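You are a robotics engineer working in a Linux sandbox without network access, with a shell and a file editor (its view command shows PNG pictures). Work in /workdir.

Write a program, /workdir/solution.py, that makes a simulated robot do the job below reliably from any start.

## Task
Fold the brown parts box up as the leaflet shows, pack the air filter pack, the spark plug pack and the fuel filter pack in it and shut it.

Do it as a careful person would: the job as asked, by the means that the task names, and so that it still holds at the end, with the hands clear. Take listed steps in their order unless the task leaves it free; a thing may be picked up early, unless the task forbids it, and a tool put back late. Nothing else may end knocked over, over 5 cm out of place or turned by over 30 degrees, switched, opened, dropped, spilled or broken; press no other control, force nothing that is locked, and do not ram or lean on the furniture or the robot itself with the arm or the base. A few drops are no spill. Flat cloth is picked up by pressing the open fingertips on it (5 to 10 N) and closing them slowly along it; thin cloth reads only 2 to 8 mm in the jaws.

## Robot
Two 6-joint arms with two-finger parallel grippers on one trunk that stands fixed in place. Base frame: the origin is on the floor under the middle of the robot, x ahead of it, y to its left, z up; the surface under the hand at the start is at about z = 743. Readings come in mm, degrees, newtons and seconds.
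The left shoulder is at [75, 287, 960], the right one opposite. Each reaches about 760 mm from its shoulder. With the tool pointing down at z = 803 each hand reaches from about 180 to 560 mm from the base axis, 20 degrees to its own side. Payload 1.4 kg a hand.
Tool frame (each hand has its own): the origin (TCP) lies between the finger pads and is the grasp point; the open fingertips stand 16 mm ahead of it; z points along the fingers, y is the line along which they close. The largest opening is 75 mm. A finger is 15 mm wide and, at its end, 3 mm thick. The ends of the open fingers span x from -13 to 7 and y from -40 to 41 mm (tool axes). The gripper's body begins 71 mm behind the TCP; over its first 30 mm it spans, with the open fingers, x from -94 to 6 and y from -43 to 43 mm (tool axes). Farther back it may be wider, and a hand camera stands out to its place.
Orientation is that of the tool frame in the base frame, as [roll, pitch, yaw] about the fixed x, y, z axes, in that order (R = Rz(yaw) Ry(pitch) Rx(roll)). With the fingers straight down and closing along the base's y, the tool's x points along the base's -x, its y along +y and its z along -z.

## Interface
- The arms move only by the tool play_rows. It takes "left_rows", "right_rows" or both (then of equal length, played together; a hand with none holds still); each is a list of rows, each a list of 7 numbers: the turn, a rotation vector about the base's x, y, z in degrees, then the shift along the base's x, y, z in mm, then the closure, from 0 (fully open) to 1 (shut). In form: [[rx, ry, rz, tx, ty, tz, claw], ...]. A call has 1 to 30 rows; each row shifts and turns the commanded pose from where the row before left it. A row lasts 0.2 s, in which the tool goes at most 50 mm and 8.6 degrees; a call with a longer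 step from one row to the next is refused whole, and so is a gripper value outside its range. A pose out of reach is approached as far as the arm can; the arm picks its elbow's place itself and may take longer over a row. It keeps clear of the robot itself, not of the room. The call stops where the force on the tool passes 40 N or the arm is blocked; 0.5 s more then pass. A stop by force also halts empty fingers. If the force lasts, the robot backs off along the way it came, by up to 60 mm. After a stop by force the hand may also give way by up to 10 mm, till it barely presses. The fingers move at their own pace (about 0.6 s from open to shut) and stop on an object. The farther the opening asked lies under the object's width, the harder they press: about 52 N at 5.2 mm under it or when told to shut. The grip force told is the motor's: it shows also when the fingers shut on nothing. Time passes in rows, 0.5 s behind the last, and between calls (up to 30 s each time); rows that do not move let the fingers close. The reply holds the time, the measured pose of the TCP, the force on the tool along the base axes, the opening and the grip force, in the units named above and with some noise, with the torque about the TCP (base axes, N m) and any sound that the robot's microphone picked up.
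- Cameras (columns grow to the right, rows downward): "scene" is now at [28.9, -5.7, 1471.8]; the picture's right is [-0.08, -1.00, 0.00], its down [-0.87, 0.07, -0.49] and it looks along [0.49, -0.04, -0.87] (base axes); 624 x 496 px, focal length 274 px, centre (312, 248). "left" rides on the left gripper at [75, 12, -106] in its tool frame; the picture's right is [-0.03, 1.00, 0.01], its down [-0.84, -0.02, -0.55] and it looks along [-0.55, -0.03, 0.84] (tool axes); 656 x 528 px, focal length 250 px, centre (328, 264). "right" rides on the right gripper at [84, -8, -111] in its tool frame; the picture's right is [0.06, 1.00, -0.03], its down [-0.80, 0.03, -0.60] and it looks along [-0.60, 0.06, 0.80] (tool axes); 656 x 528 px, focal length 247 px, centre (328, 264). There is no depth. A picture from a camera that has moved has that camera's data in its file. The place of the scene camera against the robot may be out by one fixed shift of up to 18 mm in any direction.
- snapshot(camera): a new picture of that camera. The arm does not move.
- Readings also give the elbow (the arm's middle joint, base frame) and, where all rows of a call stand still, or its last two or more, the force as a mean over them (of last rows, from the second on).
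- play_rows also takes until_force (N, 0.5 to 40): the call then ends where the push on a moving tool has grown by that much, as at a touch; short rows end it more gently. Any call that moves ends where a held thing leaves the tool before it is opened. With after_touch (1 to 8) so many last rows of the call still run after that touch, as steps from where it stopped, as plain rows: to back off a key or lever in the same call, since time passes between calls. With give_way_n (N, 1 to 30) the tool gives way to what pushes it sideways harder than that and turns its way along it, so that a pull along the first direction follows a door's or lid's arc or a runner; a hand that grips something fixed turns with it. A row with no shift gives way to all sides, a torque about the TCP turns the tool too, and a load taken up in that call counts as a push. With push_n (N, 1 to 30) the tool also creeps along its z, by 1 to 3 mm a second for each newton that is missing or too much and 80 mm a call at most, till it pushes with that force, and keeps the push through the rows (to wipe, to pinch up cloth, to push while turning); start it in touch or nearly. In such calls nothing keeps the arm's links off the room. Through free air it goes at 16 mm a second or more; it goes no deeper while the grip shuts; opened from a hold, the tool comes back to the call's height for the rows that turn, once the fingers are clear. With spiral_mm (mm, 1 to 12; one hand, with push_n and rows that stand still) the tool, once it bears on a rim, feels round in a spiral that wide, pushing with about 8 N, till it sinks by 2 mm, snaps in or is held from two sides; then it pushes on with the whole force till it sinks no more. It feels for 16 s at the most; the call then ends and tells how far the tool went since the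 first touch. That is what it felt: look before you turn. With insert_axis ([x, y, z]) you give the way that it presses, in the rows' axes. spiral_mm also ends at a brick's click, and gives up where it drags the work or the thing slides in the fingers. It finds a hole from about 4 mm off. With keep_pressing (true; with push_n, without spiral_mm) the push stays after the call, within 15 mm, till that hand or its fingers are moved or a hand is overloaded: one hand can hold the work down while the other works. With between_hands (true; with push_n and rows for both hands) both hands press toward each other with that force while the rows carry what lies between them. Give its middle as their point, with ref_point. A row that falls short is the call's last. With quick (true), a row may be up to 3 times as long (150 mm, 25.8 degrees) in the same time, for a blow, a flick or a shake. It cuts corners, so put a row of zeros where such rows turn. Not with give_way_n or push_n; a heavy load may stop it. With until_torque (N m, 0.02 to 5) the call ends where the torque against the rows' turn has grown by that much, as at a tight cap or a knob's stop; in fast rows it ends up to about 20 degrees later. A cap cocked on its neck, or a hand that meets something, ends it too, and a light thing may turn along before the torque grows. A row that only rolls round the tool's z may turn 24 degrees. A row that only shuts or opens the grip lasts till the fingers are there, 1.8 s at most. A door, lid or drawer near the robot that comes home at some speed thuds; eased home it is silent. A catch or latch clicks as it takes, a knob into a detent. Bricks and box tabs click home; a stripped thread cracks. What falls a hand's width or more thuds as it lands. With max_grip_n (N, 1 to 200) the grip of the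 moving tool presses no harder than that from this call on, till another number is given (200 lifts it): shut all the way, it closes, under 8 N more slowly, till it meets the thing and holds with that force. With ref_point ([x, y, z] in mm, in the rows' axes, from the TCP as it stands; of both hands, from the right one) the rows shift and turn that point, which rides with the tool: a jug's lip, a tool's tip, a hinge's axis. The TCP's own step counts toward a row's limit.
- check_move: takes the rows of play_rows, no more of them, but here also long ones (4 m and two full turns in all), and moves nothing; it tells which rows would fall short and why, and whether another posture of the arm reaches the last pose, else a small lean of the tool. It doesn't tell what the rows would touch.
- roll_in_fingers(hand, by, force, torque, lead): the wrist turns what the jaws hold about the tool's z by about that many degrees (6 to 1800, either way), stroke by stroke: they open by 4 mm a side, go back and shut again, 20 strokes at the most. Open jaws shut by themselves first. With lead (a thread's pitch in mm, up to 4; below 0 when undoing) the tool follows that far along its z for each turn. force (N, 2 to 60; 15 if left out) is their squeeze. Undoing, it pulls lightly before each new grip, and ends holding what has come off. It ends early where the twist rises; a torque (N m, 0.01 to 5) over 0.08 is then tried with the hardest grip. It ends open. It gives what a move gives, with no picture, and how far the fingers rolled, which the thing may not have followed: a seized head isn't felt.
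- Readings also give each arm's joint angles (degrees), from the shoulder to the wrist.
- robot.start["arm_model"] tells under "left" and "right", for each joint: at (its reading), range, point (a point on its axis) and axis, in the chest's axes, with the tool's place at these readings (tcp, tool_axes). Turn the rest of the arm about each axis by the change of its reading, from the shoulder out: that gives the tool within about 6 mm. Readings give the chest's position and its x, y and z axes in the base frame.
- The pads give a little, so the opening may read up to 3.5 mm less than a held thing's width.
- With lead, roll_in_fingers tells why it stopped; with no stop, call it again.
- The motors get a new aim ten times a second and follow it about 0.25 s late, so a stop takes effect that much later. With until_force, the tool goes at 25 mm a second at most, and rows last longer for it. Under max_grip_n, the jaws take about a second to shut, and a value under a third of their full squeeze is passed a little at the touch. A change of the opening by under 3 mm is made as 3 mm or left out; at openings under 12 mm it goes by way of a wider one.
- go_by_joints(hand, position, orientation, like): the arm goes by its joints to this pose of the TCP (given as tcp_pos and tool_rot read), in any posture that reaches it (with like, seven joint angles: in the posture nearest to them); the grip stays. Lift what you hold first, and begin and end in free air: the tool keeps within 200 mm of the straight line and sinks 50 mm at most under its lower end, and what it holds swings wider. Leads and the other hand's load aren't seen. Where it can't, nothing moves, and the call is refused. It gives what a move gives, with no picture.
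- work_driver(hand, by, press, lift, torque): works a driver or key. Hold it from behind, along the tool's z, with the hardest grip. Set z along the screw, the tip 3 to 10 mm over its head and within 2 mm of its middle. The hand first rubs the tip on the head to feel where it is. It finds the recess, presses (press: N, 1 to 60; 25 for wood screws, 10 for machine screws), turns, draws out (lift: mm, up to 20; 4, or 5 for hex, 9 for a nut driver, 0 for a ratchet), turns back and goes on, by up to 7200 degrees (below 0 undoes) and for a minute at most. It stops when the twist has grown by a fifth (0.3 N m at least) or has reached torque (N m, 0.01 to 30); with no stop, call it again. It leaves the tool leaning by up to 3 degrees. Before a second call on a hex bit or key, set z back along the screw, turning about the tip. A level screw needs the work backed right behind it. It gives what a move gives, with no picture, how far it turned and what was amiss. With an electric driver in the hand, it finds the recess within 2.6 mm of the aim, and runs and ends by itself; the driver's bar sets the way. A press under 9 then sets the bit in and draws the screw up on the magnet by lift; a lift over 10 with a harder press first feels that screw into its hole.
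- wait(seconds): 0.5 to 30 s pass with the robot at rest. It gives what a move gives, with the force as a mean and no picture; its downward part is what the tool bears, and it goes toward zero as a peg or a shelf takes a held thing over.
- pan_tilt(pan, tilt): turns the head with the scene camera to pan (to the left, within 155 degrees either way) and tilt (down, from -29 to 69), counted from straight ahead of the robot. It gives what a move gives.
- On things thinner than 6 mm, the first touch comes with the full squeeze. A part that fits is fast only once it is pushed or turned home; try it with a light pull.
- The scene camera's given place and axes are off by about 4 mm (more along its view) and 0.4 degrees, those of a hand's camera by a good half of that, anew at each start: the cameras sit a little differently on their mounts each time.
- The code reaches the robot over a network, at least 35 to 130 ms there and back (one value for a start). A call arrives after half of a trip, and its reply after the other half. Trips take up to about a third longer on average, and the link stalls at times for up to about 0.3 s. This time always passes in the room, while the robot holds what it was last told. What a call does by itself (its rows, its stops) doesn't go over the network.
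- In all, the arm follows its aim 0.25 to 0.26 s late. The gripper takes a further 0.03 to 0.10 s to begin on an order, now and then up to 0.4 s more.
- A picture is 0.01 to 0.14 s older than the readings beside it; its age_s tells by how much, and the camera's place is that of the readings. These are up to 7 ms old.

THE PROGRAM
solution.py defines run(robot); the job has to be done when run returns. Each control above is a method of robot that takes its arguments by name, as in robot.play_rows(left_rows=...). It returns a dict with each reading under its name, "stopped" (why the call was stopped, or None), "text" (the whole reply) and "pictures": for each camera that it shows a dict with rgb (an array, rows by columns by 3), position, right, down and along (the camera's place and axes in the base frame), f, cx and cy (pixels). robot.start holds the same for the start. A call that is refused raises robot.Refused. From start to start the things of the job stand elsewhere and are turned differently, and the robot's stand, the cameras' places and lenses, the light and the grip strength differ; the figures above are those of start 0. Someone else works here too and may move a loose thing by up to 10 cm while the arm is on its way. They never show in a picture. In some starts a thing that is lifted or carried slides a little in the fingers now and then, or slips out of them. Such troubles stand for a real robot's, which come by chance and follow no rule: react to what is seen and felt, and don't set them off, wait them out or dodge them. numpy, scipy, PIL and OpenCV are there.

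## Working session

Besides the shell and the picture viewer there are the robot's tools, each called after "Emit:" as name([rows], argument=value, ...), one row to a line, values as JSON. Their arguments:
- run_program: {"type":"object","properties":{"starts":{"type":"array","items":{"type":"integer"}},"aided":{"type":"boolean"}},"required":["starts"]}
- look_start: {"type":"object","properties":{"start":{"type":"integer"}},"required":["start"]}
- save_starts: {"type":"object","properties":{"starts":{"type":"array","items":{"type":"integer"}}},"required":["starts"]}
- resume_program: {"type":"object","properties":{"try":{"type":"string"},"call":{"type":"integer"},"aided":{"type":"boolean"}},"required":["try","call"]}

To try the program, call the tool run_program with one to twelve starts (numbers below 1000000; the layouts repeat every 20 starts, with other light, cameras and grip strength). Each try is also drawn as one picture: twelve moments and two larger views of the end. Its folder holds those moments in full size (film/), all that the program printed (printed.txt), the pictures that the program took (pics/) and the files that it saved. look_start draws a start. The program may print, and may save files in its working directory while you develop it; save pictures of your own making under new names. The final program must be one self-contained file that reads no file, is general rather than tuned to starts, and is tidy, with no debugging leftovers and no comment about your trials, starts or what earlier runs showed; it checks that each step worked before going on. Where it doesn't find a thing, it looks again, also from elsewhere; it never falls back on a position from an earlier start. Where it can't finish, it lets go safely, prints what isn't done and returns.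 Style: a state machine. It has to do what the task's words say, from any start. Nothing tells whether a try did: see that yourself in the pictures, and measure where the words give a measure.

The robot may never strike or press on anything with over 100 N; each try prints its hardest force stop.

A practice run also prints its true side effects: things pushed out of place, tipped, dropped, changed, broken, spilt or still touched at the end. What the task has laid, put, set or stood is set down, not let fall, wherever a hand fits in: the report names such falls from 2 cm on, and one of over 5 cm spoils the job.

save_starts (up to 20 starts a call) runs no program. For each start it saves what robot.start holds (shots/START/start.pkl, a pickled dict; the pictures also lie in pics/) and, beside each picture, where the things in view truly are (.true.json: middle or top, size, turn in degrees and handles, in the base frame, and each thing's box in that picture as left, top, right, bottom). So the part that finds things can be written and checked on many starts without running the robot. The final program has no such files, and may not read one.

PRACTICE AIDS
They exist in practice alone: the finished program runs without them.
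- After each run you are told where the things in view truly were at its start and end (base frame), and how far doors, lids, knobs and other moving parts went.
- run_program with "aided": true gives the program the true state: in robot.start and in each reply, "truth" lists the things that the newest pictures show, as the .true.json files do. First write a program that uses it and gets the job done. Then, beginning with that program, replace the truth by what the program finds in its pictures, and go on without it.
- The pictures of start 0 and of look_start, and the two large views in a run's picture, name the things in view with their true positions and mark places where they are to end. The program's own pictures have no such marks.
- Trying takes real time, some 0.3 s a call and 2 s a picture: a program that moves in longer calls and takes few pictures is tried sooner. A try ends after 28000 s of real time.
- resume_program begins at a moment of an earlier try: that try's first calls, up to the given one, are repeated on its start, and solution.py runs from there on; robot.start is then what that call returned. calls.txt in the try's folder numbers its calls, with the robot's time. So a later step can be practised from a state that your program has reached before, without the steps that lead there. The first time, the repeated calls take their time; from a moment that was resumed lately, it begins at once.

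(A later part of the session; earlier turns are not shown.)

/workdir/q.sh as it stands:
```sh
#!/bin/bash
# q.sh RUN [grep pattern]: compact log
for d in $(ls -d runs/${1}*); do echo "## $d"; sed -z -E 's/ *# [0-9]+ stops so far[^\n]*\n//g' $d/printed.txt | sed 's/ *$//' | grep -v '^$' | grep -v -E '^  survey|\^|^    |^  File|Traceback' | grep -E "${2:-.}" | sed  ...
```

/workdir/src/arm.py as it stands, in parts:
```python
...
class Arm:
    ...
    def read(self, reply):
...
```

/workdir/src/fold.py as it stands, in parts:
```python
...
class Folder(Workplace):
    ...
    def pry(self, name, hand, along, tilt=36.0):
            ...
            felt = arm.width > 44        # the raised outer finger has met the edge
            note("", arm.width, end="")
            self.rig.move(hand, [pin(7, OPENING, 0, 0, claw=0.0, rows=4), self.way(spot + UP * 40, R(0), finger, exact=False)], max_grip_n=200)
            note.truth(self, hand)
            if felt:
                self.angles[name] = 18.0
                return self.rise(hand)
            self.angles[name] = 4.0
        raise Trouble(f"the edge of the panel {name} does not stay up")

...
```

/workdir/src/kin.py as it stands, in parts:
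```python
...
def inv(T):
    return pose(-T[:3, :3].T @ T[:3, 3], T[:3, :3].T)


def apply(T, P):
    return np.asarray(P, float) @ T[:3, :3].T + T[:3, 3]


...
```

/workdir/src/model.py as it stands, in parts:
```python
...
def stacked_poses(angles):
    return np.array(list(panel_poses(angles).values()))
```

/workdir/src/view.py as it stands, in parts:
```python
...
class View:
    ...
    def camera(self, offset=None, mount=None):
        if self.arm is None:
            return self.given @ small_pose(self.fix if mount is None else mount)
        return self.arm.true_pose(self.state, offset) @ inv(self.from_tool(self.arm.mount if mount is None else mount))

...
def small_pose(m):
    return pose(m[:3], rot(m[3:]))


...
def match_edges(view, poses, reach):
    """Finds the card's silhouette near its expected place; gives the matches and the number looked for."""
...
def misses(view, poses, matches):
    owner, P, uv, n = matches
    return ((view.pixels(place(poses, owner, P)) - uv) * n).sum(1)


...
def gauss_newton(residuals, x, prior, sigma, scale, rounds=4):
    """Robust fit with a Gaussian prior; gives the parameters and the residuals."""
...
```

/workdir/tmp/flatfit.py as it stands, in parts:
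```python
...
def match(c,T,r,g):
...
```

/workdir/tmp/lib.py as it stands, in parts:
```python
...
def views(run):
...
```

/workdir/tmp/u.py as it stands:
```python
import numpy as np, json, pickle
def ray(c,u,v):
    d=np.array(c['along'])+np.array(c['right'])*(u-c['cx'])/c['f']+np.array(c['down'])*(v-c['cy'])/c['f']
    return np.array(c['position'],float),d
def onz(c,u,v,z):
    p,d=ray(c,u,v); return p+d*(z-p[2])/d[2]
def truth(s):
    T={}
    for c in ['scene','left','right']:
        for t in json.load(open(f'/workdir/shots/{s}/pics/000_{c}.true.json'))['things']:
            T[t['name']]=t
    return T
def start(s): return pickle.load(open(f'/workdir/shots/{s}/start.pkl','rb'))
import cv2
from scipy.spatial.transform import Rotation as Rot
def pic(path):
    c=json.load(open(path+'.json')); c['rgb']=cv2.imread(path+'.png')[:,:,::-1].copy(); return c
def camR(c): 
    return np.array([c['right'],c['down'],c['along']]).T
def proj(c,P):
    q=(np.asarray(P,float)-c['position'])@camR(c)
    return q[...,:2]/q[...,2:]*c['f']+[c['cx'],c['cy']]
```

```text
truly, parts that move: brown parts box left lid wing turns from 90 (shut) to 0 (open) degrees: 0 at the start, 0 to 20.2 on the way, 20.1 at the end; brown parts box lid turns from 90 (shut) to 0 (open) degrees: -0 at the start, -0.1 to 0.1 on the way, -0 at the end; brown parts box back wall turns from 90 (shut) to 0 (open) degrees: -0 at the start, -0.1 to 0.1 on the way, 0 at the end; brown parts box left back ear turns from 90 (shut) to 0 (open) degrees: 0 at the start, -70.9 to 164.3 on the way, 86.2 at the end; brown parts box lid flap turns from 90 (shut) to 0 (open) degrees: -0 at the start, -0 to 80 on the way, 38.5 at the end; brown parts box right lid wing turns from 90 (shut) to 0 (open) degrees: 0 at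 the start, 0 to 76.5 on the way, 36.6 at the end; brown parts box left side turns from 90 (shut) to 0 (open) degrees: 0 at the start, 0 to 158.9 on the way, 90.9 at the end; brown parts box right back ear turns from 90 (shut) to 0 (open) degrees: 0 at the start, -23.1 to 167 on the way, 86.1 at the end

start 38: the program ran to its end; ended at 470 s after 302 calls; force stops 1, the hardest at 40 N; side effects: none; picture: runs/075_start38/film.png
truly, at the start (base frame, mm): brown parts box middle [504.0, 94.0, 750.0], turned 141.0 degrees; air filter pack middle [493.0, -242.0, 760.0], turned -1.0 degrees; brown parts box inside top [503.0, 92.0, 751.0], turned 141.0 degrees; spark plug pack middle [369.0, 368.0, 760.0], turned 145.0 degrees; fuel filter pack middle [285.0, -296.0, 760.0], turned 102.0 degrees; brown parts box right side middle [408.0, 171.0, 750.0], turned to 0.0 degrees (shut 90.0, open 0.0); brown parts box right back ear middle [341.0, 88.0, 750.0], turned to 0.0 degrees (shut 90.0, open 0.0); brown parts box right lid wing middle [281.0, -2.0, 750.0], turned to 0.0 degrees (shut 90.0, open 0.0); brown parts box right front ear middle [476.0, 255.0, 750.0], turned to -0.0 degrees (shut 90.0, open 0.0); brown parts box lid flap middle [308.0, -146.0, 750.0], turned to 0.0 degrees (shut 90.0, open 0.0); brown parts box lid middle [370.0, -70.0, 750.0], turned to 0.0 degrees (shut 90.0, open 0.0); brown parts box back wall middle [435.0, 10.0, 750.0], turned to -0.0 degrees (shut 90.0, open 0.0); brown parts box front wall middle [572.0, 178.0, 750.0], turned to -0.0 degrees (shut 90.0, open 0.0); brown parts box left lid wing middle [456.0, -144.0, 750.0], turned to 0.0 degrees (shut 90.0, open 0.0); brown parts box wall top middle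 [591.0, 201.0, 750.0], turned to -0.0 degrees (shut 90.0, open 0.0); brown parts box inner wall middle [610.0, 224.0, 750.0], turned to -0.0 degrees (shut 90.0, open 0.0)
truly, at the end (base frame, mm): brown parts box middle [395.0, 73.0, 750.0], turned 173.0 degrees; air filter pack middle [389.0, -376.0, 760.0], turned 0.0 degrees; brown parts box inside top [395.0, 71.0, 752.0], turned 173.0 degrees; spark plug pack middle [369.0, 368.0, 760.0], turned 145.0 degrees; fuel filter pack middle [286.0, -347.0, 760.0], turned 0.0 degrees; brown parts box right front ear middle [286.0, 195.0, 752.0], turned to 0.0 degrees (shut 90.0, open 0.0); brown parts box lid flap middle [358.0, -235.0, 750.0], turned to 0.0 degrees (shut 90.0, open 0.0); brown parts box inner wall middle [416.0, 239.0, 750.0], turned to 0.1 degrees (shut 90.0, open 0.0); brown parts box wall top middle [412.0, 210.0, 750.0], turned to -0.1 degrees (shut 90.0, open 0.0); brown parts box front wall middle [408.0, 180.0, 750.0], turned to 0.0 degrees (shut 90.0, open 0.0); brown parts box right lid wing middle [258.0, -127.0, 750.0], turned to 0.1 degrees (shut 90.0, open 0.0); brown parts box lid middle [370.0, -137.0, 750.0], turned to -0.0 degrees (shut 90.0, open 0.0); brown parts box right side middle [273.0, 88.0, 752.0], turned to 4.3 degrees (shut 90.0, open 0.0); brown parts box left lid wing middle [481.0, -154.0, 750.0], turned to 0.1 degrees (shut 90.0, open 0.0); brown parts box left front ear middle [529.0, 165.0, 759.0], turned to -0.0 degrees (shut 90.0, open 0.0)
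truly, parts that move: brown parts box right side turns from 90 (shut) to 0 (open) degrees: 0 at the start, 0 to 4.7 on the way, 4.3 at the end; brown parts box right back ear turns from 90 (shut) to 0 (open) degrees: 0 at the start, 0 to 0.1 on the way, 0.1 at the end; brown parts box right lid wing turns from 90 (shut) to 0 (open) degrees: 0 at the start, 0 to 0.1 on the way, 0.1 at the end; brown parts box right front ear turns from 90 (shut) to 0 (open) degrees: -0 at the start, -0 to 0.1 on the way, 0 at the end; brown parts box lid flap turns from 90 (shut) to 0 (open) degrees: 0 at the start, 0 to 0 on the way, 0 at the end; brown parts box lid turns from 90 (shut) to 0 (open) degrees: 0 at the start, -0.1 to 0 on the way, -0 at the end; brown parts box back wall turns from 90 (shut) to 0 (open) degrees: -0 at the start, -0 to -0 on the way, 0 at the end; brown parts box front wall turns from 90 (shut) to 0 (open) degrees: -0 at the start, -0 to 0.3 on the way, 0 at the end

start 39: the program ran to its end; ended at 955 s after 662 calls; force stops 0; side effects: none; picture: runs/075_start39/film.png
truly, at the start (base frame, mm): brown parts box middle [452.0, -132.0, 732.0], turned -39.0 degrees; air filter pack middle [517.0, 266.0, 741.0], turned -61.0 degrees; brown parts box inside top [453.0, -131.0, 733.0], turned -39.0 degrees; spark plug pack middle [562.0, -315.0, 743.0], turned 72.0 degrees; fuel filter pack middle [436.0, -462.0, 743.0], turned -67.0 degrees; brown parts box left side middle [356.0, -54.0, 732.0], turned to 0.0 degrees (shut 90.0, open 0.0); brown parts box left back ear middle [424.0, 29.0, 732.0], turned to 0.0 degrees (shut 90.0, open 0.0); brown parts box left front ear middle [289.0, -138.0, 732.0], turned to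 -0.0 degrees (shut 90.0, open 0.0); brown parts box left lid wing middle [499.0, 106.0, 732.0], turned to 0.0 degrees (shut 90.0, open 0.0); brown parts box back wall middle [520.0, -48.0, 732.0], turned to -0.0 degrees (shut 90.0, open 0.0); brown parts box front wall middle [384.0, -216.0, 732.0], turned to -0.0 degrees (shut 90.0, open 0.0); brown parts box wall top middle [365.0, -239.0, 732.0], turned to -0.0 degrees (shut 90.0, open 0.0); brown parts box inner wall middle [346.0, -262.0, 732.0], turned to -0.0 degrees (shut 90.0, open 0.0); brown parts box lid middle [585.0, 32.0, 732.0], turned to 0.0 degrees (shut 90.0, open 0.0); brown parts box right side middle [548.0, -209.0, 732.0], turned to 0.0 degrees (shut 90.0, open 0.0); brown parts box right back ear middle [615.0, -126.0, 732.0], turned to 0.0 degrees (shut 90.0, open 0.0)
truly, at the end (base frame, mm): brown parts box middle [410.0, -71.0, 732.0], turned -5.0 degrees; air filter pack middle [407.0, -70.0, 744.0], turned -94.0 degrees; brown parts box inside top [410.0, -69.0, 733.0], turned -5.0 degrees; spark plug pack middle [355.0, -64.0, 746.0], turned 85.0 degrees; fuel filter pack middle [467.0, -75.0, 746.0], turned 85.0 degrees; brown parts box wall top middle [403.0, -149.0, 785.0], turned to 91.5 degrees (shut 90.0, open 0.0); brown parts box lid flap middle [437.0, 238.0, 732.0], turned to 0.1 degrees (shut 90.0, open 0.0); brown parts box front wall middle [403.0, -152.0, 758.0], turned to 89.5 degrees (shut 90.0, open 0.0); brown parts box inner wall middle [404.0, -145.0, 758.0], turned to 87.8 degrees (shut 90.0, open 0.0); brown parts box left lid wing middle [316.0, 153.0, 732.0], turned to 0.1 degrees (shut 90.0, open 0.0); brown parts box left side middle [314.0, -62.0, 758.0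], turned to 90.2 degrees (shut 90.0, open 0.0); brown parts box lid middle [428.0, 140.0, 732.0], turned to -0.0 degrees (shut 90.0, open 0.0)
truly, parts that move: brown parts box left side turns from 90 (shut) to 0 (open) degrees: 0 at the start, 0 to 159.6 on the way, 90.2 at the end; brown parts box left back ear turns from 90 (shut) to 0 (open) degrees: 0 at the start, -73.1 to 164.5 on the way, 84.8 at the end; brown parts box left front ear turns from 90 (shut) to 0 (open) degrees: -0 at the start, -73.1 to 161.1 on the way, 89.6 at the end; brown parts box left lid wing turns from 90 (shut) to 0 (open) degrees: 0 at the start, 0 to 0.1 on the way, 0.1 at the end; brown parts box back wall turns from 90 (shut) to 0 (open) degrees: -0 at the start, -0.5 to 0.1 on the way, 0 at the end; brown parts box front wall turns from 90 (shut) to 0 (open) degrees: -0 at the start, -0.8 to 90.5 on the way, 89.5 at the end; brown parts box wall top turns from 90 (shut) to 0 (open) degrees: -0 at the start, -1.2 to 97.1 on the way, 91.5 at the end; brown parts box inner wall turns from 90 (shut) to 0 (open) degrees: -0 at the start, -0.2 to 109.7 on the way, 87.8 at the end

start 40: the program ran to its end; ended at 474 s after 300 calls; force stops 0; side effects: none; picture: runs/075_start40/film.png
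truly, at the start (base frame, mm): brown parts box middle [376.0, -61.0, 744.0], turned 11.0 degrees; air filter pack middle [496.0, 367.0, 753.0], turned 2.0 degrees; brown parts box inside top [376.0, -60.0, 746.0], turned 11.0 degrees; spark plug pack middle [508.0, -373.0, 756.0], turned -12.0 degrees; fuel filter pack middle [581.0, -200.0, 754.0], turned -77.0 degrees; brown parts box back wall middle [356.0, 45.0, 744.0], turned to -0.0 degrees (shut 90.0, open 0.0); brown parts box lid middle [338.0, 147.0, 744.0], turned to 0.0 degrees (shut 90.0, open 0.0); brown parts box left back ear middle [236.0, 22.0, 744.0], turned to 0.0 degrees (shut 90.0, open 0.0); brown parts box left lid wing middle [226.0, 129.0, 744.0], turned to 0.0 degrees (shut 90.0, open 0.0); brown parts box right lid wing middle [448.0, 170.0, 744.0], turned to 0.0 degrees (shut 90.0, open 0.0); brown parts box lid flap middle [320.0, 243.0, 744.0], turned to 0.0 degrees (shut 90.0, open 0.0); brown parts box left front ear middle [275.0, -189.0, 744.0], turned to -0.0 degrees (shut 90.0, open 0.0); brown parts box right back ear middle [477.0, 67.0, 744.0], turned to 0.0 degrees (shut 90.0, open 0.0); brown parts box left side middle [255.0, -84.0, 744.0], turned to 0.0 degrees (shut 90.0, open 0.0); brown parts box front wall middle [396.0, -168.0, 744.0], turned to -0.0 degrees (shut 90.0, open 0.0); brown parts box wall top middle [401.0, -197.0, 744.0], turned to -0.0 degrees (shut 90.0, open 0.0)
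truly, at the end (base frame, mm): brown parts box middle [391.0, -70.0, 744.0], turned 2.0 degrees; air filter pack middle [496.0, 367.0, 753.0], turned 2.0 degrees; brown parts box inside top [391.0, -68.0, 746.0], turned 2.0 degrees; spark plug pack middle [508.0, -373.0, 756.0], turned -12.0 degrees; fuel filter pack middle [392.0, -367.0, 754.0], turned -180.0 degrees; brown parts box inner wall middle [397.0, -237.0, 744.0], turned to 0.0 degrees (shut 90.0, open 0.0); brown parts box left front ear middle [272.0, -182.0, 744.0], turned to 0.0 degrees (shut 90.0, open 0.0); brown parts box lid flap middle [379.0, 240.0, 744.0], turned to 0.0 degrees (shut 90.0, open 0.0); brown parts box wall top middle [396.0, -208.0, 744.0], turned to -0.1 degrees (shut 90.0, open 0.0); brown parts box front wall middle [395.0, -178.0, 744.0], turned to 0.2 degrees (shut 90.0, open 0.0); brown parts box left lid wing middle [270.0, 140.0, 744.0], turned to 0.0 degrees (shut 90.0, open 0.0); brown parts box lid middle [383.0, 141.0, 744.0], turned to -0.0 degrees (shut 90.0, open 0.0); brown parts box left side middle [268.0, -75.0, 744.0], turned to 0.5 degrees (shut 90.0, open 0.0); brown parts box right front ear middle [508.0, -171.0, 768.0], turned to -23.5 degrees (shut 90.0, open 0.0); brown parts box right lid wing middle [495.0, 149.0, 744.0], turned to 0.1 degrees (shut 90.0, open 0.0)
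truly, parts that move: brown parts box back wall turns from 90 (shut) to 0 (open) degrees: -0 at the start, -0 to -0 on the way, -0 at the end; brown parts box lid turns from 90 (shut) to 0 (open) degrees: 0 at the start, -0.1 to 0 on the way, -0 at the end; brown parts box left back ear turns from 90 (shut) to 0 (open) degrees: 0 at the start, 0 to 0 on the way, 0 at the end; brown parts box left lid wing turns from 90 (shut) to 0 (open) degrees: 0 at the start, 0 to 0.1 on the way, 0 at the end; brown parts box right lid wing turns from 90 (shut) to 0 (open) degrees: 0 at the start, 0 to 0.1 on the way, 0.1 at the end; brown parts box lid flap turns from 90 (shut) to 0 (open) degrees: 0 at the start, 0 to 0 on the way, 0 at the end; brown parts box left front ear turns from 90 (shut) to 0 (open) degrees: -0 at the start, -0 to 0.1 on the way, 0 at the end; brown parts box right back ear turns from 90 (shut) to 0 (open) degrees: 0 at the start, -44.6 to 0 on the way, -23.6 at the end

start 42: the program ran to its end; ended at 1165 s after 813 calls; force stops 6, the hardest at 40 N; side effects: none; picture: runs/075_start42/film.png
truly, at the start (base frame, mm): brown parts box middle [278.0, 39.0, 735.0], turned 13.0 degrees; air filter pack middle [335.0, 443.0, 745.0], turned -150.0 degrees; brown parts box inside top [278.0, 41.0, 737.0], turned 13.0 degrees; spark plug pack middle [331.0, -286.0, 746.0], turned 20.0 degrees; fuel filter pack middle [225.0, -218.0, 746.0], turned 167.0 degrees; brown parts box wall top middle [308.0, -96.0, 735.0], turned to -0.0 degrees (shut 90.0, open 0.0); brown parts box inner wall middle [315.0, -124.0, 735.0], turned to -0.0 degrees (shut 90.0, open 0.0); brown parts box right back ear middle [375.0, 171.0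, 735.0], turned to 0.0 degrees (shut 90.0, open 0.0); brown parts box front wall middle [302.0, -66.0, 735.0], turned to -0.0 degrees (shut 90.0, open 0.0); brown parts box right lid wing middle [342.0, 273.0, 735.0], turned to 0.0 degrees (shut 90.0, open 0.0); brown parts box back wall middle [255.0, 145.0, 735.0], turned to -0.0 degrees (shut 90.0, open 0.0); brown parts box right side middle [399.0, 66.0, 735.0], turned to 0.0 degrees (shut 90.0, open 0.0); brown parts box right front ear middle [422.0, -39.0, 735.0], turned to -0.0 degrees (shut 90.0, open 0.0); brown parts box left front ear middle [182.0, -92.0, 735.0], turned to -0.0 degrees (shut 90.0, open 0.0); brown parts box lid middle [232.0, 245.0, 735.0], turned to 0.0 degrees (shut 90.0, open 0.0); brown parts box left side middle [158.0, 12.0, 735.0], turned to 0.0 degrees (shut 90.0, open 0.0)
truly, at the end (base frame, mm): brown parts box middle [399.0, -73.0, 735.0], turned -3.0 degrees; air filter pack middle [397.0, -70.0, 748.0], turned 87.0 degrees; brown parts box inside top [399.0, -71.0, 737.0], turned -3.0 degrees; spark plug pack middle [344.0, -64.0, 749.0], turned 86.0 degrees; fuel filter pack middle [455.0, -72.0, 749.0], turned 88.0 degrees; brown parts box lid flap middle [416.0, 236.0, 735.0], turned to 0.1 degrees (shut 90.0, open 0.0); brown parts box left lid wing middle [304.0, 147.0, 749.0], turned to 42.1 degrees (shut 90.0, open 0.0); brown parts box wall top middle [394.0, -151.0, 788.0], turned to 91.4 degrees (shut 90.0, open 0.0); brown parts box front wall middle [394.0, -155.0, 762.0], turned to 89.5 degrees (shut 90.0, open 0.0); brown parts box inner wall middle [395.0, -147.0, 762.0], turned to 87.8 degrees (shut 90.0, open 0.0); brown parts box lid middle [411.0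, 138.0, 735.0], turned to 0.0 degrees (shut 90.0, open 0.0); brown parts box left side middle [303.0, -67.0, 762.0], turned to 90.2 degrees (shut 90.0, open 0.0); green shorts middle [359.0, -784.0, 761.0], its own corners (two of the hem, then the upper outer ends) [[402.0, -822.0, 735.0], [399.0, -696.0, 735.0], [401.0, -755.0, 746.0], [449.0, -786.0, 735.0]], the middle of its top edge [385.0, -644.0, 767.0], 24% lying open; brown parts box right lid wing middle [518.0, 135.0, 749.0], turned to 41.5 degrees (shut 90.0, open 0.0)
truly, parts that move: brown parts box wall top turns from 90 (shut) to 0 (open) degrees: -0 at the start, -0.1 to 97.1 on the way, 91.4 at the end; brown parts box inner wall turns from 90 (shut) to 0 (open) degrees: -0 at the start, -0 to 109.3 on the way, 87.8 at the end; brown parts box right back ear turns from 90 (shut) to 0 (open) degrees: 0 at the start, -25.4 to 166.1 on the way, 87.4 at the end; brown parts box front wall turns from 90 (shut) to 0 (open) degrees: -0 at the start, -1.4 to 90.5 on the way, 89.5 at the end; brown parts box right lid wing turns from 90 (shut) to 0 (open) degrees: 0 at the start, 0 to 80.7 on the way, 41.5 at the end; brown parts box back wall turns from 90 (shut) to 0 (open) degrees: -0 at the start, -5.1 to 0.2 on the way, -0 at the end; brown parts box right side turns from 90 (shut) to 0 (open) degrees: 0 at the start, 0 to 145.6 on the way, 89.3 at the end; brown parts box right front ear turns from 90 (shut) to 0 (open) degrees: -0 at the start, -25.5 to 159.7 on the way, 89.6 at the end
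```

```bash
cd /workdir; for d in runs/075*; do W=200 ./q.sh $(basename $d) '##|pry|Trouble|# [0-9]+ stopped' | sed -E 's/ T n[0-9]+ .*\]//; s/the readings are.*//; s/the force on the tool passed its limit at//; s/ g [a-z_ ]+$//; s/the edge of the panel//' | tr '\n' ';' | sed 's/  */ /g; s/ pry//g' | cut -c1-1100; echo; done
```

```text
## runs/075_start30; 0 58.7 43.7 43.5T n151 389 -76 732 0 0 d [10 -6 1] side+=6; 0 57.6 48.5 45.6T n160 386 -74 732 0 0 d [14 -6 1] side+=15; 0 67.5 43.7 48.8T n172 395 -73 732 1 0 d [-2 -6 1] side-=16; 0 62.1 47.4 43.5T n318 396 -54 733 0 0 d [4 -28 0] inner=9; 0 58.7 47.8 46.6T n327 393 -42 732 0 0 d [5 -22 1] inner=16; 0 56.8 45.1 44.4T n540 393 -45 732 0 0 d [7 -5 1] wing+=14; 0 66.6 43.5 44.4T n552 397 -48 732 -3 0 d [4 -4 1] wing-=20; 0 60.4 47.1 42.2T n564 395 -56 732 -3 0 d [7 2 1] flap=18; 0 57.6 46.2 41.7T n573 395 -60 732 -3 0 d [7 1 1] flap=28; 0 57.5 43.7 44.7T n582 395 -63 732 -3 0 d [6 1 1] flap=35;

## runs/075_start31; 0 64.8 43.3 40.5T n130 365 -78 742 -6 0 d [25 -13 0] side+=9; 0 46.5 43.1 36.9T n139 366 -78 742 -6 0 d [24 -13 0]; 0 63.6 48.6 45.0T n148 358 -75 742 -7 0 d [14 -7 0] side+=16; 0 67.5 44.6 42.6T n160 359 -75 742 -6 0 d [6 -5 0] side-=6; 0 59.3 47.3 37.6T n169 374 -75 742 -7 0 d [-13 -3 0] side-=12; 0 56.4 47.3 42.2T n178 390 -75 742 -8 0 d [-14 -4 0] side-=16; 0 48.8 46.4 42.0T n187 392 -74 742 -9 0 d [-16 -5 0];!! Trouble sides 187 side- does not stay up; 0 62.5 46.7 48.6T n284 397 -82 742 -1 0 d [-4 -5 0] side-=27; 0 64.4 45.2 43.7T n430 399 -66 742 -1 0 d [4 -22 0] inner=6; 0 58.9 48.1 48.1T n439 396 -53 742 -1 0 d [8 -21 0] inner=16;!! Trouble pack 595 the air is not seen to lie in its place in the box box_pack; 0 62.5 43.5 41.6T n677 394 -58 742 0 0 d [5 -1 0] wing+=19; 0 59.9 46.5 39.3T n686 393 -59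 742 1 0 d [6 -3 0] wing+=30; 0 57.2 44.6 42.0T n695 392 -60 742 3 0 d [8 -3 0] wing+=38; 0 53.0 43.7 38.6T n704 391 -60 742 4 0 d [8 -5 0];!! Trouble wings 704 wing+ does not stay up; 0 55.5 44.3 44.3T n722 392 -60 742 5 0 d [7 -3 0] wing+=41; 0 63.1 44.6 39.5T

## runs/075_start32; 0 62.5 44.0 37.0T n147 390 -86 751 -1 0 d [13 6 0] side+=8; 0 51.7 48.4 45.3T n156 392 -87 751 0 0 d [8 9 0] side+=15; 0 69.1 43.3 46.2T n168 401 -85 751 1 0 d [-6 6 0] side-=18;!! Trouble ears 268 the ear bear- has stuck at 41 degrees;!! Trouble ears 298 the ear bear- has stuck at 44 degrees;!! Trouble ears 328 the ear bear- has stuck at 43 degrees;

## runs/075_start34; 0 62.2 43.4 38.9T n126 381 -86 743 -1 0 d [16 3 -1] side+=9; 0 60.2 48.2 43.1T n135 375 -84 743 -2 0 d [15 3 -1] side+=20; 0 60.2 45.4 45.1T n144 372 -83 743 -2 0 d [10 4 -1] side+=28; 0 62.7 45.9 44.5T n156 375 -82 742 -1 0 d [-2 3 0];!! Trouble sides 218 the finger has missed the panel side-; 0 64.1 44.2 44.5T n239 383 -81 742 0 0 d [-3 6 0];!! Trouble sides 261 the finger has missed the panel side-; 0 66.4 44.0 44.2T n282 389 -80 743 1 0 d [-1 5 -1];!! Trouble sides 304 the finger has missed the panel side-;

## runs/075_start35; 0 63.2 46.9 37.7T n171 409 88 741 -179 0 d [-6 0 1] side+=6; 0 64.3 47.9 43.9T n180 400 85 741 -178 0 d [3 4 1] side+=19; 0 61.2 46.2 41.1T n189 392 83 741 -177 0 d [0 5 1] side+=26; 0 62.9 49.0 42.2T n198 385 80 741 -176 0 d [-5 2 1] side+=38;!! Trouble sides 198 side+ does not stay up; 0 46.6 45.2 37.1T n216 375 78 741 -175 0 d [-9 2 1] side+=45; 0 45.9 43.5 44.9T n225 365 75 741 -174 0 d [-17 1 1] side+=49; 18 59.8 43.2 44.5T n237 367 67 741 -173 0 d [-12 5 1];!! Trouble sides 297 the finger has missed the panel side-; 0 66.0 47.3 45.9T n397 415 85 741 -178 0 d [-18 1 1] side-=17;!! Trouble ears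 457 the ear bear- has stuck at 46 degrees;!! Trouble ears 488 the ear bear- has stuck at 44 degrees;!! Trouble ears 519 the ear bear- has stuck at 48 degrees;

## runs/075_start37; 0 61.9 43.9 38.9T n171 390 -76 745 1 0 d [9 -12 3] side+=10; 0 55.9 47.8 45.3T n180 385 -75 745 0 0 d [12 -11 3] side+=21; 0 68.8 46.5 44.9T n192 389 -75 745 1 0 d [1 -9 3] side-=5;!! Trouble sides 255 the finger has missed the panel side-; 0 65.8 47.1 41.6T n291 399 -75 745 1 0 d [-7 -6 3] side-=24; 0 48.3 44.6 42.1T n300 401 -74 745 1 0 d [-2 -5 3] side-=39; 0 45.5 44.6 44.6T n309 410 -74 745 2 0 d [-2 2 3] side-=43; # 410 stopped in row 3 (right hand): 40 N (; 0 64.6 47.6 45.1T n415 412 -50 745 1 0 d [6 -35 3] inner=9; 0 64.2 # 480 stopped in row 3 (right hand): 40 N (;!! Trouble front 501 the inner wall is not between the fingers raise_front; 0 63.2 46.7 38.0T n568 401 -45 746 0 0 d [2 -35 2]; 0 59.1 46.7 45.1T n577 401 -39 745 0 0 d [1 -20 3] inner=18; 0 56.8 46.9 43.0T n734 400 -40 745 0 0 d [4 -11 3] wing+=16; 0 55.2 46.0 43.9T n743 400 -41 745 1 0 d [4 -10 3] wing+=26; 0 51.3 44.6 39.1T n752 400 -41 745 1 0 d [2 -10 3] wing+=34; 0 46.2 43.7 40.9T n761 400 -40 745 2 0 d [2 -12 3] wing+=36;!! Trouble wings 761 wing+ does not stay up; 0 46.7 44.4 44.4T n779 

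## runs/075_start38; 12 62.4 43.8 39.9T n168 402 74 750 174 0 d [13 -1 -1]; 12 62.7 43.8 43.2T n177 400 74 750 174 0 d [14 -1 -1] side+=2; 12 63.0 43.8 42.9T n186 395 74 750 175 0 d [17 -1 -1] side+=4; 12 64.8 47.4 38.1T n195 388 74 750 176 0 d [20 -1 -1] side+=14;!! Trouble sides 195 side+ does not stay up; 0 57.3 47.7 44.7T n213 381 73 750 176 0 d [21 -0 -1] side+=19; 0 67.2 43.8 41.1T n225 383 74 750 176 0 d [12 -2 -1]; 0 65.4 43.8 37.2T n234 384 75 750 175 0 d [10 -5 -1]; 0 66.0 43.5 38.1T n243 385 74 750 175 0 d [9 -5 -1]; 0 64.2 43.2 43.8T n252 389 73 750 174 0 d [7 -4 -1];!! Trouble sides 252 side- does not stay up; 0 65.1 43.8 40.8T n270 394 73 750 173 0 d [8 -3 -1]; # 274 stopped in row 3 (left hand): 40 N (; 0 65.1 43.8 39.0T n279 393 72 750 173 0 d [12 -3 -1] side-=4; 0 67.5 43.5 42.9T n288 392 73 750 173 0 d [12 -5 -1]; 0 67.2 45.0 39.6T n297 395 73 750 173 0 d [8 -5 -1];!! Trouble sides 297 side- does not stay up;

## runs/075_start39; 0 62.3 43.8 40.6T n169 407 -92 732 -7 0 d [-10 -4 5]; 0 66.1 45.8 41.3T n178 400 -90 732 -7 0 d [-3 -6 5] side+=17; 0 61.2 46.9 45.1T n187 394 -88 732 -8 0 d [-3 -6 5] side+=27; 0 67.2 43.8 39.2T n199 400 -88 732 -7 0 d [-19 -4 5] side-=3; 0 67.5 48.3 45.8T n208 411 -88 732 -6 0 d [-25 -1 5] side-=20; 0 64.8 43.8 40.9T n355 414 -78 732 -8 0 d [-12 -20 5] inner=9; 0 62.6 47.2 45.5T n364 415 -69 732 -8 0 d [-12 -17 5] inner=17; 12 59.8 43.8 40.9T n574 412 -70 732 -7 0 d [-9 -5 5] wing+=17; 12 57.7 47.6 43.4T n583 412 -70 732 -7 0 d [-11 -7 5] wing+=28; 12 53.9 45.1 41.3T n592 411 -70 732 -6 0 d [-10 -8 5] wing+=33; 12 46.5 43.8 41.6T n601 410 -71 732 -5 0 d [-11 -7 5] wing+=36;!! Trouble wings 601 wing+ does not stay up;!! Trouble wings 631 the box is not to be seen find_box;!! Trouble wings 659 the box is not to be seen find_box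;

## runs/075_start40; 0 64.4 43.2 43.7T n107 389 -74 744 1 0 d [8 -5 0] side+=7; 0 64.0 48.9 41.3T n116 380 -72 744 1 0 d [17 -6 0] side+=18; 0 60.2 46.5 43.7T n125 374 -71 744 1 0 d [14 -5 0] side+=26; 0 56.6 45.8 45.1T n134 370 -70 744 0 0 d [13 -5 0] side+=35; 0 67.0 43.6 44.3T n146 375 -70 744 1 0 d [-1 -6 0];!! Trouble sides 208 the finger has missed the panel side-; 0 68.6 46.1 44.3T n229 379 -71 744 1 0 d [7 -2 0];!! Trouble sides 250 the finger has missed the panel side-; 0 66.4 44.5 44.9T n271 389 -70 744 2 0 d [1 -3 0];!! Trouble sides 292 the finger has missed the panel side-;

## runs/075_start42; 0 62.7 43.7 42.0T n168 363 -92 735 1 0 d [11 3 1] side+=13; 0 59.1 47.9 45.1T n177 360 -91 735 1 0 d [12 2 1] side+=21; # 184 stopped in row 1 (right hand): 40 N (; 0 70.6 44.0 43.7T n189 364 -91 735 2 0 d [1 3 1]; 0 63.8 # 194 stopped in row 3 (right hand): 40 N (; 0 59.4 43.4 37.5T n207 378 -90 735 3 0 d [-5 4 1]; # 211 stopped in row 5 (right hand): 40 N (; 0 57.4 45.4 40.3T n216 386 -87 735 4 0 d [-10 1 1];!! Trouble sides 216 side- does not stay up; 0 65.2 43.7 45.9T n234 391 -88 735 4 0 d [2 4 1] side+=23 fear+=2 side-=17;!! Trouble ears 334 the ear bear- has stuck at 42 degrees;!! Trouble ears 364 the ear bear- has stuck at 55 degrees; 0 66.1 44.0 38.6T n441 390 -77 736 2 0 d [7 -8 -0] rim=4 inner=10; 0 61.9 46.8 44.8T n450 389 -69 736 2 0 d [8 -10 -0] inner=18; 0 59.4 46.2 38.4T n661 388 -71 735 3 0 d [9 3 1] wing+=16; 0 58.8 45.9 41.2T n670 387 -72 735 4 0 d [7 3 1] wing+=29; 0 49.0 44.2 38.4T n679 388 -72 735 5 0 d [4 2 1] wing+=38; 0 46.8 44.2 44.0T n688 387 -72 735 5 0 d [6 2 1];!! Trouble wings 688 wing+ does not stay up; 0 45.9 43.7 44.0T n706 388 -
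```

```bash
cd /workdir/tmp && cat > prv.py <<'E'
from lib import *
import re
from multiprocessing import Pool
def fit(v,box,angles,name,a0,reaches,sa=8):
    x=np.zeros(7); T=inv(v.camera())@box
    f=lambda x:T@small_pose(x[:6])@stacked_poses({**angles,name:a0+x[6]})
    for reach in reaches:
        m,n=match_edges(v,f(x),reach); x,e=gauss_newton(lambda x:misses(v,f(x),m),x,0,np.array([6,6,1.5,.3,.3,2,sa]),max(.6,reach/5))
    return (abs(e)<1.2).sum()/max(n,40),a0+x[6],box@small_pose(x[:6])
def work(d):
    run=d.split('/')[-1]; out=[]
    ns={int(n) for n in re.findall(r'pry [^\n]*?T  n(\d+)',open(d+'/printed.txt').read())}
    for v in views(run):
        r=v.r
        if r['n'] not in ns or not v.arm: continue
        p=apply(inv(r['box']),r['hands'][v.name][0][:3,3])
        name='inner' if p[1]<-120 else 'flap' if p[1]>280 else ('wing' if p[1]>150 else 'side')+'+-'[int(p[0]<0)]
        ang=dict(r['angles'])
        res=[fit(v,r['box'],ang,name,a,(24,16,10,5,3)) for a in (2,20)]
        s,a,_=max(res,key=lambda t:t[0])
        out.append((name,r['true'][name]+(r['true']['rim'] if name=='inner' else 0),a,s))
    return out
R=sum(Pool(8).map(work,sorted(glob.glob('/workdir/runs/075*'))),[])
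for name in ('side+','side-','inner','wing+','wing-','flap'):
    print(name,' '.join('%.0f>%.0f%s'%(t,a,'?' if s<.55 else '') for n,t,a,s in sorted(R) if n==name))
E
OMP_NUM_THREADS=1 python3 prv.py; nproc
```

```text
side+ 0>-1 0>1 2>3 4>5 6>0? 6>16 7>4 8>3? 8>10 9>3? 9>11 10>-0 13>10 14>15 15>17 15>17 16>18 17>18 18>14 19>21 19>13 20>19 21>22 21>24 26>8 26>29 27>28 28>28 35>35 38>30 45>29 49>23
side- 0>-9? 0>-1 0>1 0>3 0>18? 0>18? 0>20? 0>-2 0>-0 0>0 0>1 0>-1 0>-1 0>2 0>-0 3>-1 4>4 4>6 4>6 5>2 6>3 12>12 16>17? 16>17? 16>14 17>19? 17>17 18>17 20>16 24>23 27>25 39>28 43>26
inner 7>8? 8>7 10>9 10>10 11>10 13>15? 18>18 18>18 18>25? 19>23 22>20?
wing+ 14>12 16>12 16>14 17>14 19>12 26>23 28>25 29>26 30>27 33>30 34>30 36>32 36>34 37>34 38>36 38>36 39>37 39>37 40>38 41>38 41>39 42>40
wing- 18>24? 20>9 20>13 20>18 30>17 33>28 37>33 38>35 38>35 39>35 40>37 40>38 42>39
flap 18>14 18>19 18>18 28>31 30>32 30>30 35>38 35>35 37>39 38>40 39>38
2
```

```bash
cd /workdir && python3 - <<'E'
import glob,re
for d in sorted(glob.glob('runs/068*')+glob.glob('runs/075*')):
    s=open(d+'/printed.txt').read(); out=[]; cur={}; mx={}
    for l in s.splitlines():
        if l.startswith('T') or ' n' in l and 'T  n' in l:
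            for k,v in re.findall(r'([a-z]+[+-]?)=(-?\d+)',l): cur[k]=int(v); mx[k]=max(mx.get(k,0),int(v))
            m=re.match(r'T fold_(side|ear):(\w+)([+-])',l)
            if m: sd='side'+m[3]; out.append('%s%s %s'%(m[2][0],m[3],'%d>%d'%(mx[sd],cur[sd]) if m[1]=='side' else '%d/%d'%(cur[sd],cur[m[2]+m[3]])))
        if 'has stuck' in l: out.append('JAM')
    print(d[5:],' '.join(out))
E
```

```text
068_start24 s+ 148>71 s- 159>82 b- 87/90 b+ 86/84 f- 85/88 f+ 87/85
068_start30 s+ 146>70 s- 158>81 b- 88/90 b+ 85/87 f- 87/87 f+ 85/86
068_start31 s+ 147>71 s- 159>82 b- 88/88 b+ 85/86 f- 83/87 f+ 86/86
068_start32 s+ 143>68 s- 157>81 b- 88/89 b+ 80/92 f- 85/87 f+ 84/86
068_start33 s+ 149>74 s- 155>81 b- 88/89 b+ 85/89 f- 86/87 f+ 86/86
068_start34 s+ 151>78 s- 155>81 b- 88/88 b+ 88/89 f- 86/87 f+ 88/88
068_start35 
068_start36 s+ 145>74 s- 153>79 JAM b- 88/87 b+ 85/89 f- 85/85 f+ 86/86
068_start38 s+ 147>75 s- 160>82 b- 88/87 b+ 86/89 f- 85/87 f+ 86/87
068_start39 s+ 144>70 s- 160>82 b- 88/89 b+ 84/89 f- 85/88 f+ 85/86
075_start30 s+ 147>71 s- 158>81 b- 87/90 b+ 86/87 f- 86/85 f+ 86/87
075_start31 s+ 148>72 s- 158>81 b- 88/89 b+ 87/85 f- 84/86 f+ 87/86
075_start32 s+ 142>67 s- 155>81 JAM JAM JAM
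075_start34 s+ 148>73
075_start35 s+ 145>73 s- 159>82 JAM JAM JAM
075_start37 s+ 145>74 s- 159>82 b- 88/88 b+ 83/88 f- 86/79 f+ 85/87
075_start38 
075_start39 s+ 143>67 s- 160>82 b- 89/86 b+ 84/89 f- 87/85 f+ 84/88
075_start40 s+ 151>79
075_start42 s+ 146>71 s- 158>82 JAM JAM b- 88/87 b+ 85/89 f- 85/86 f+ 86/85
```

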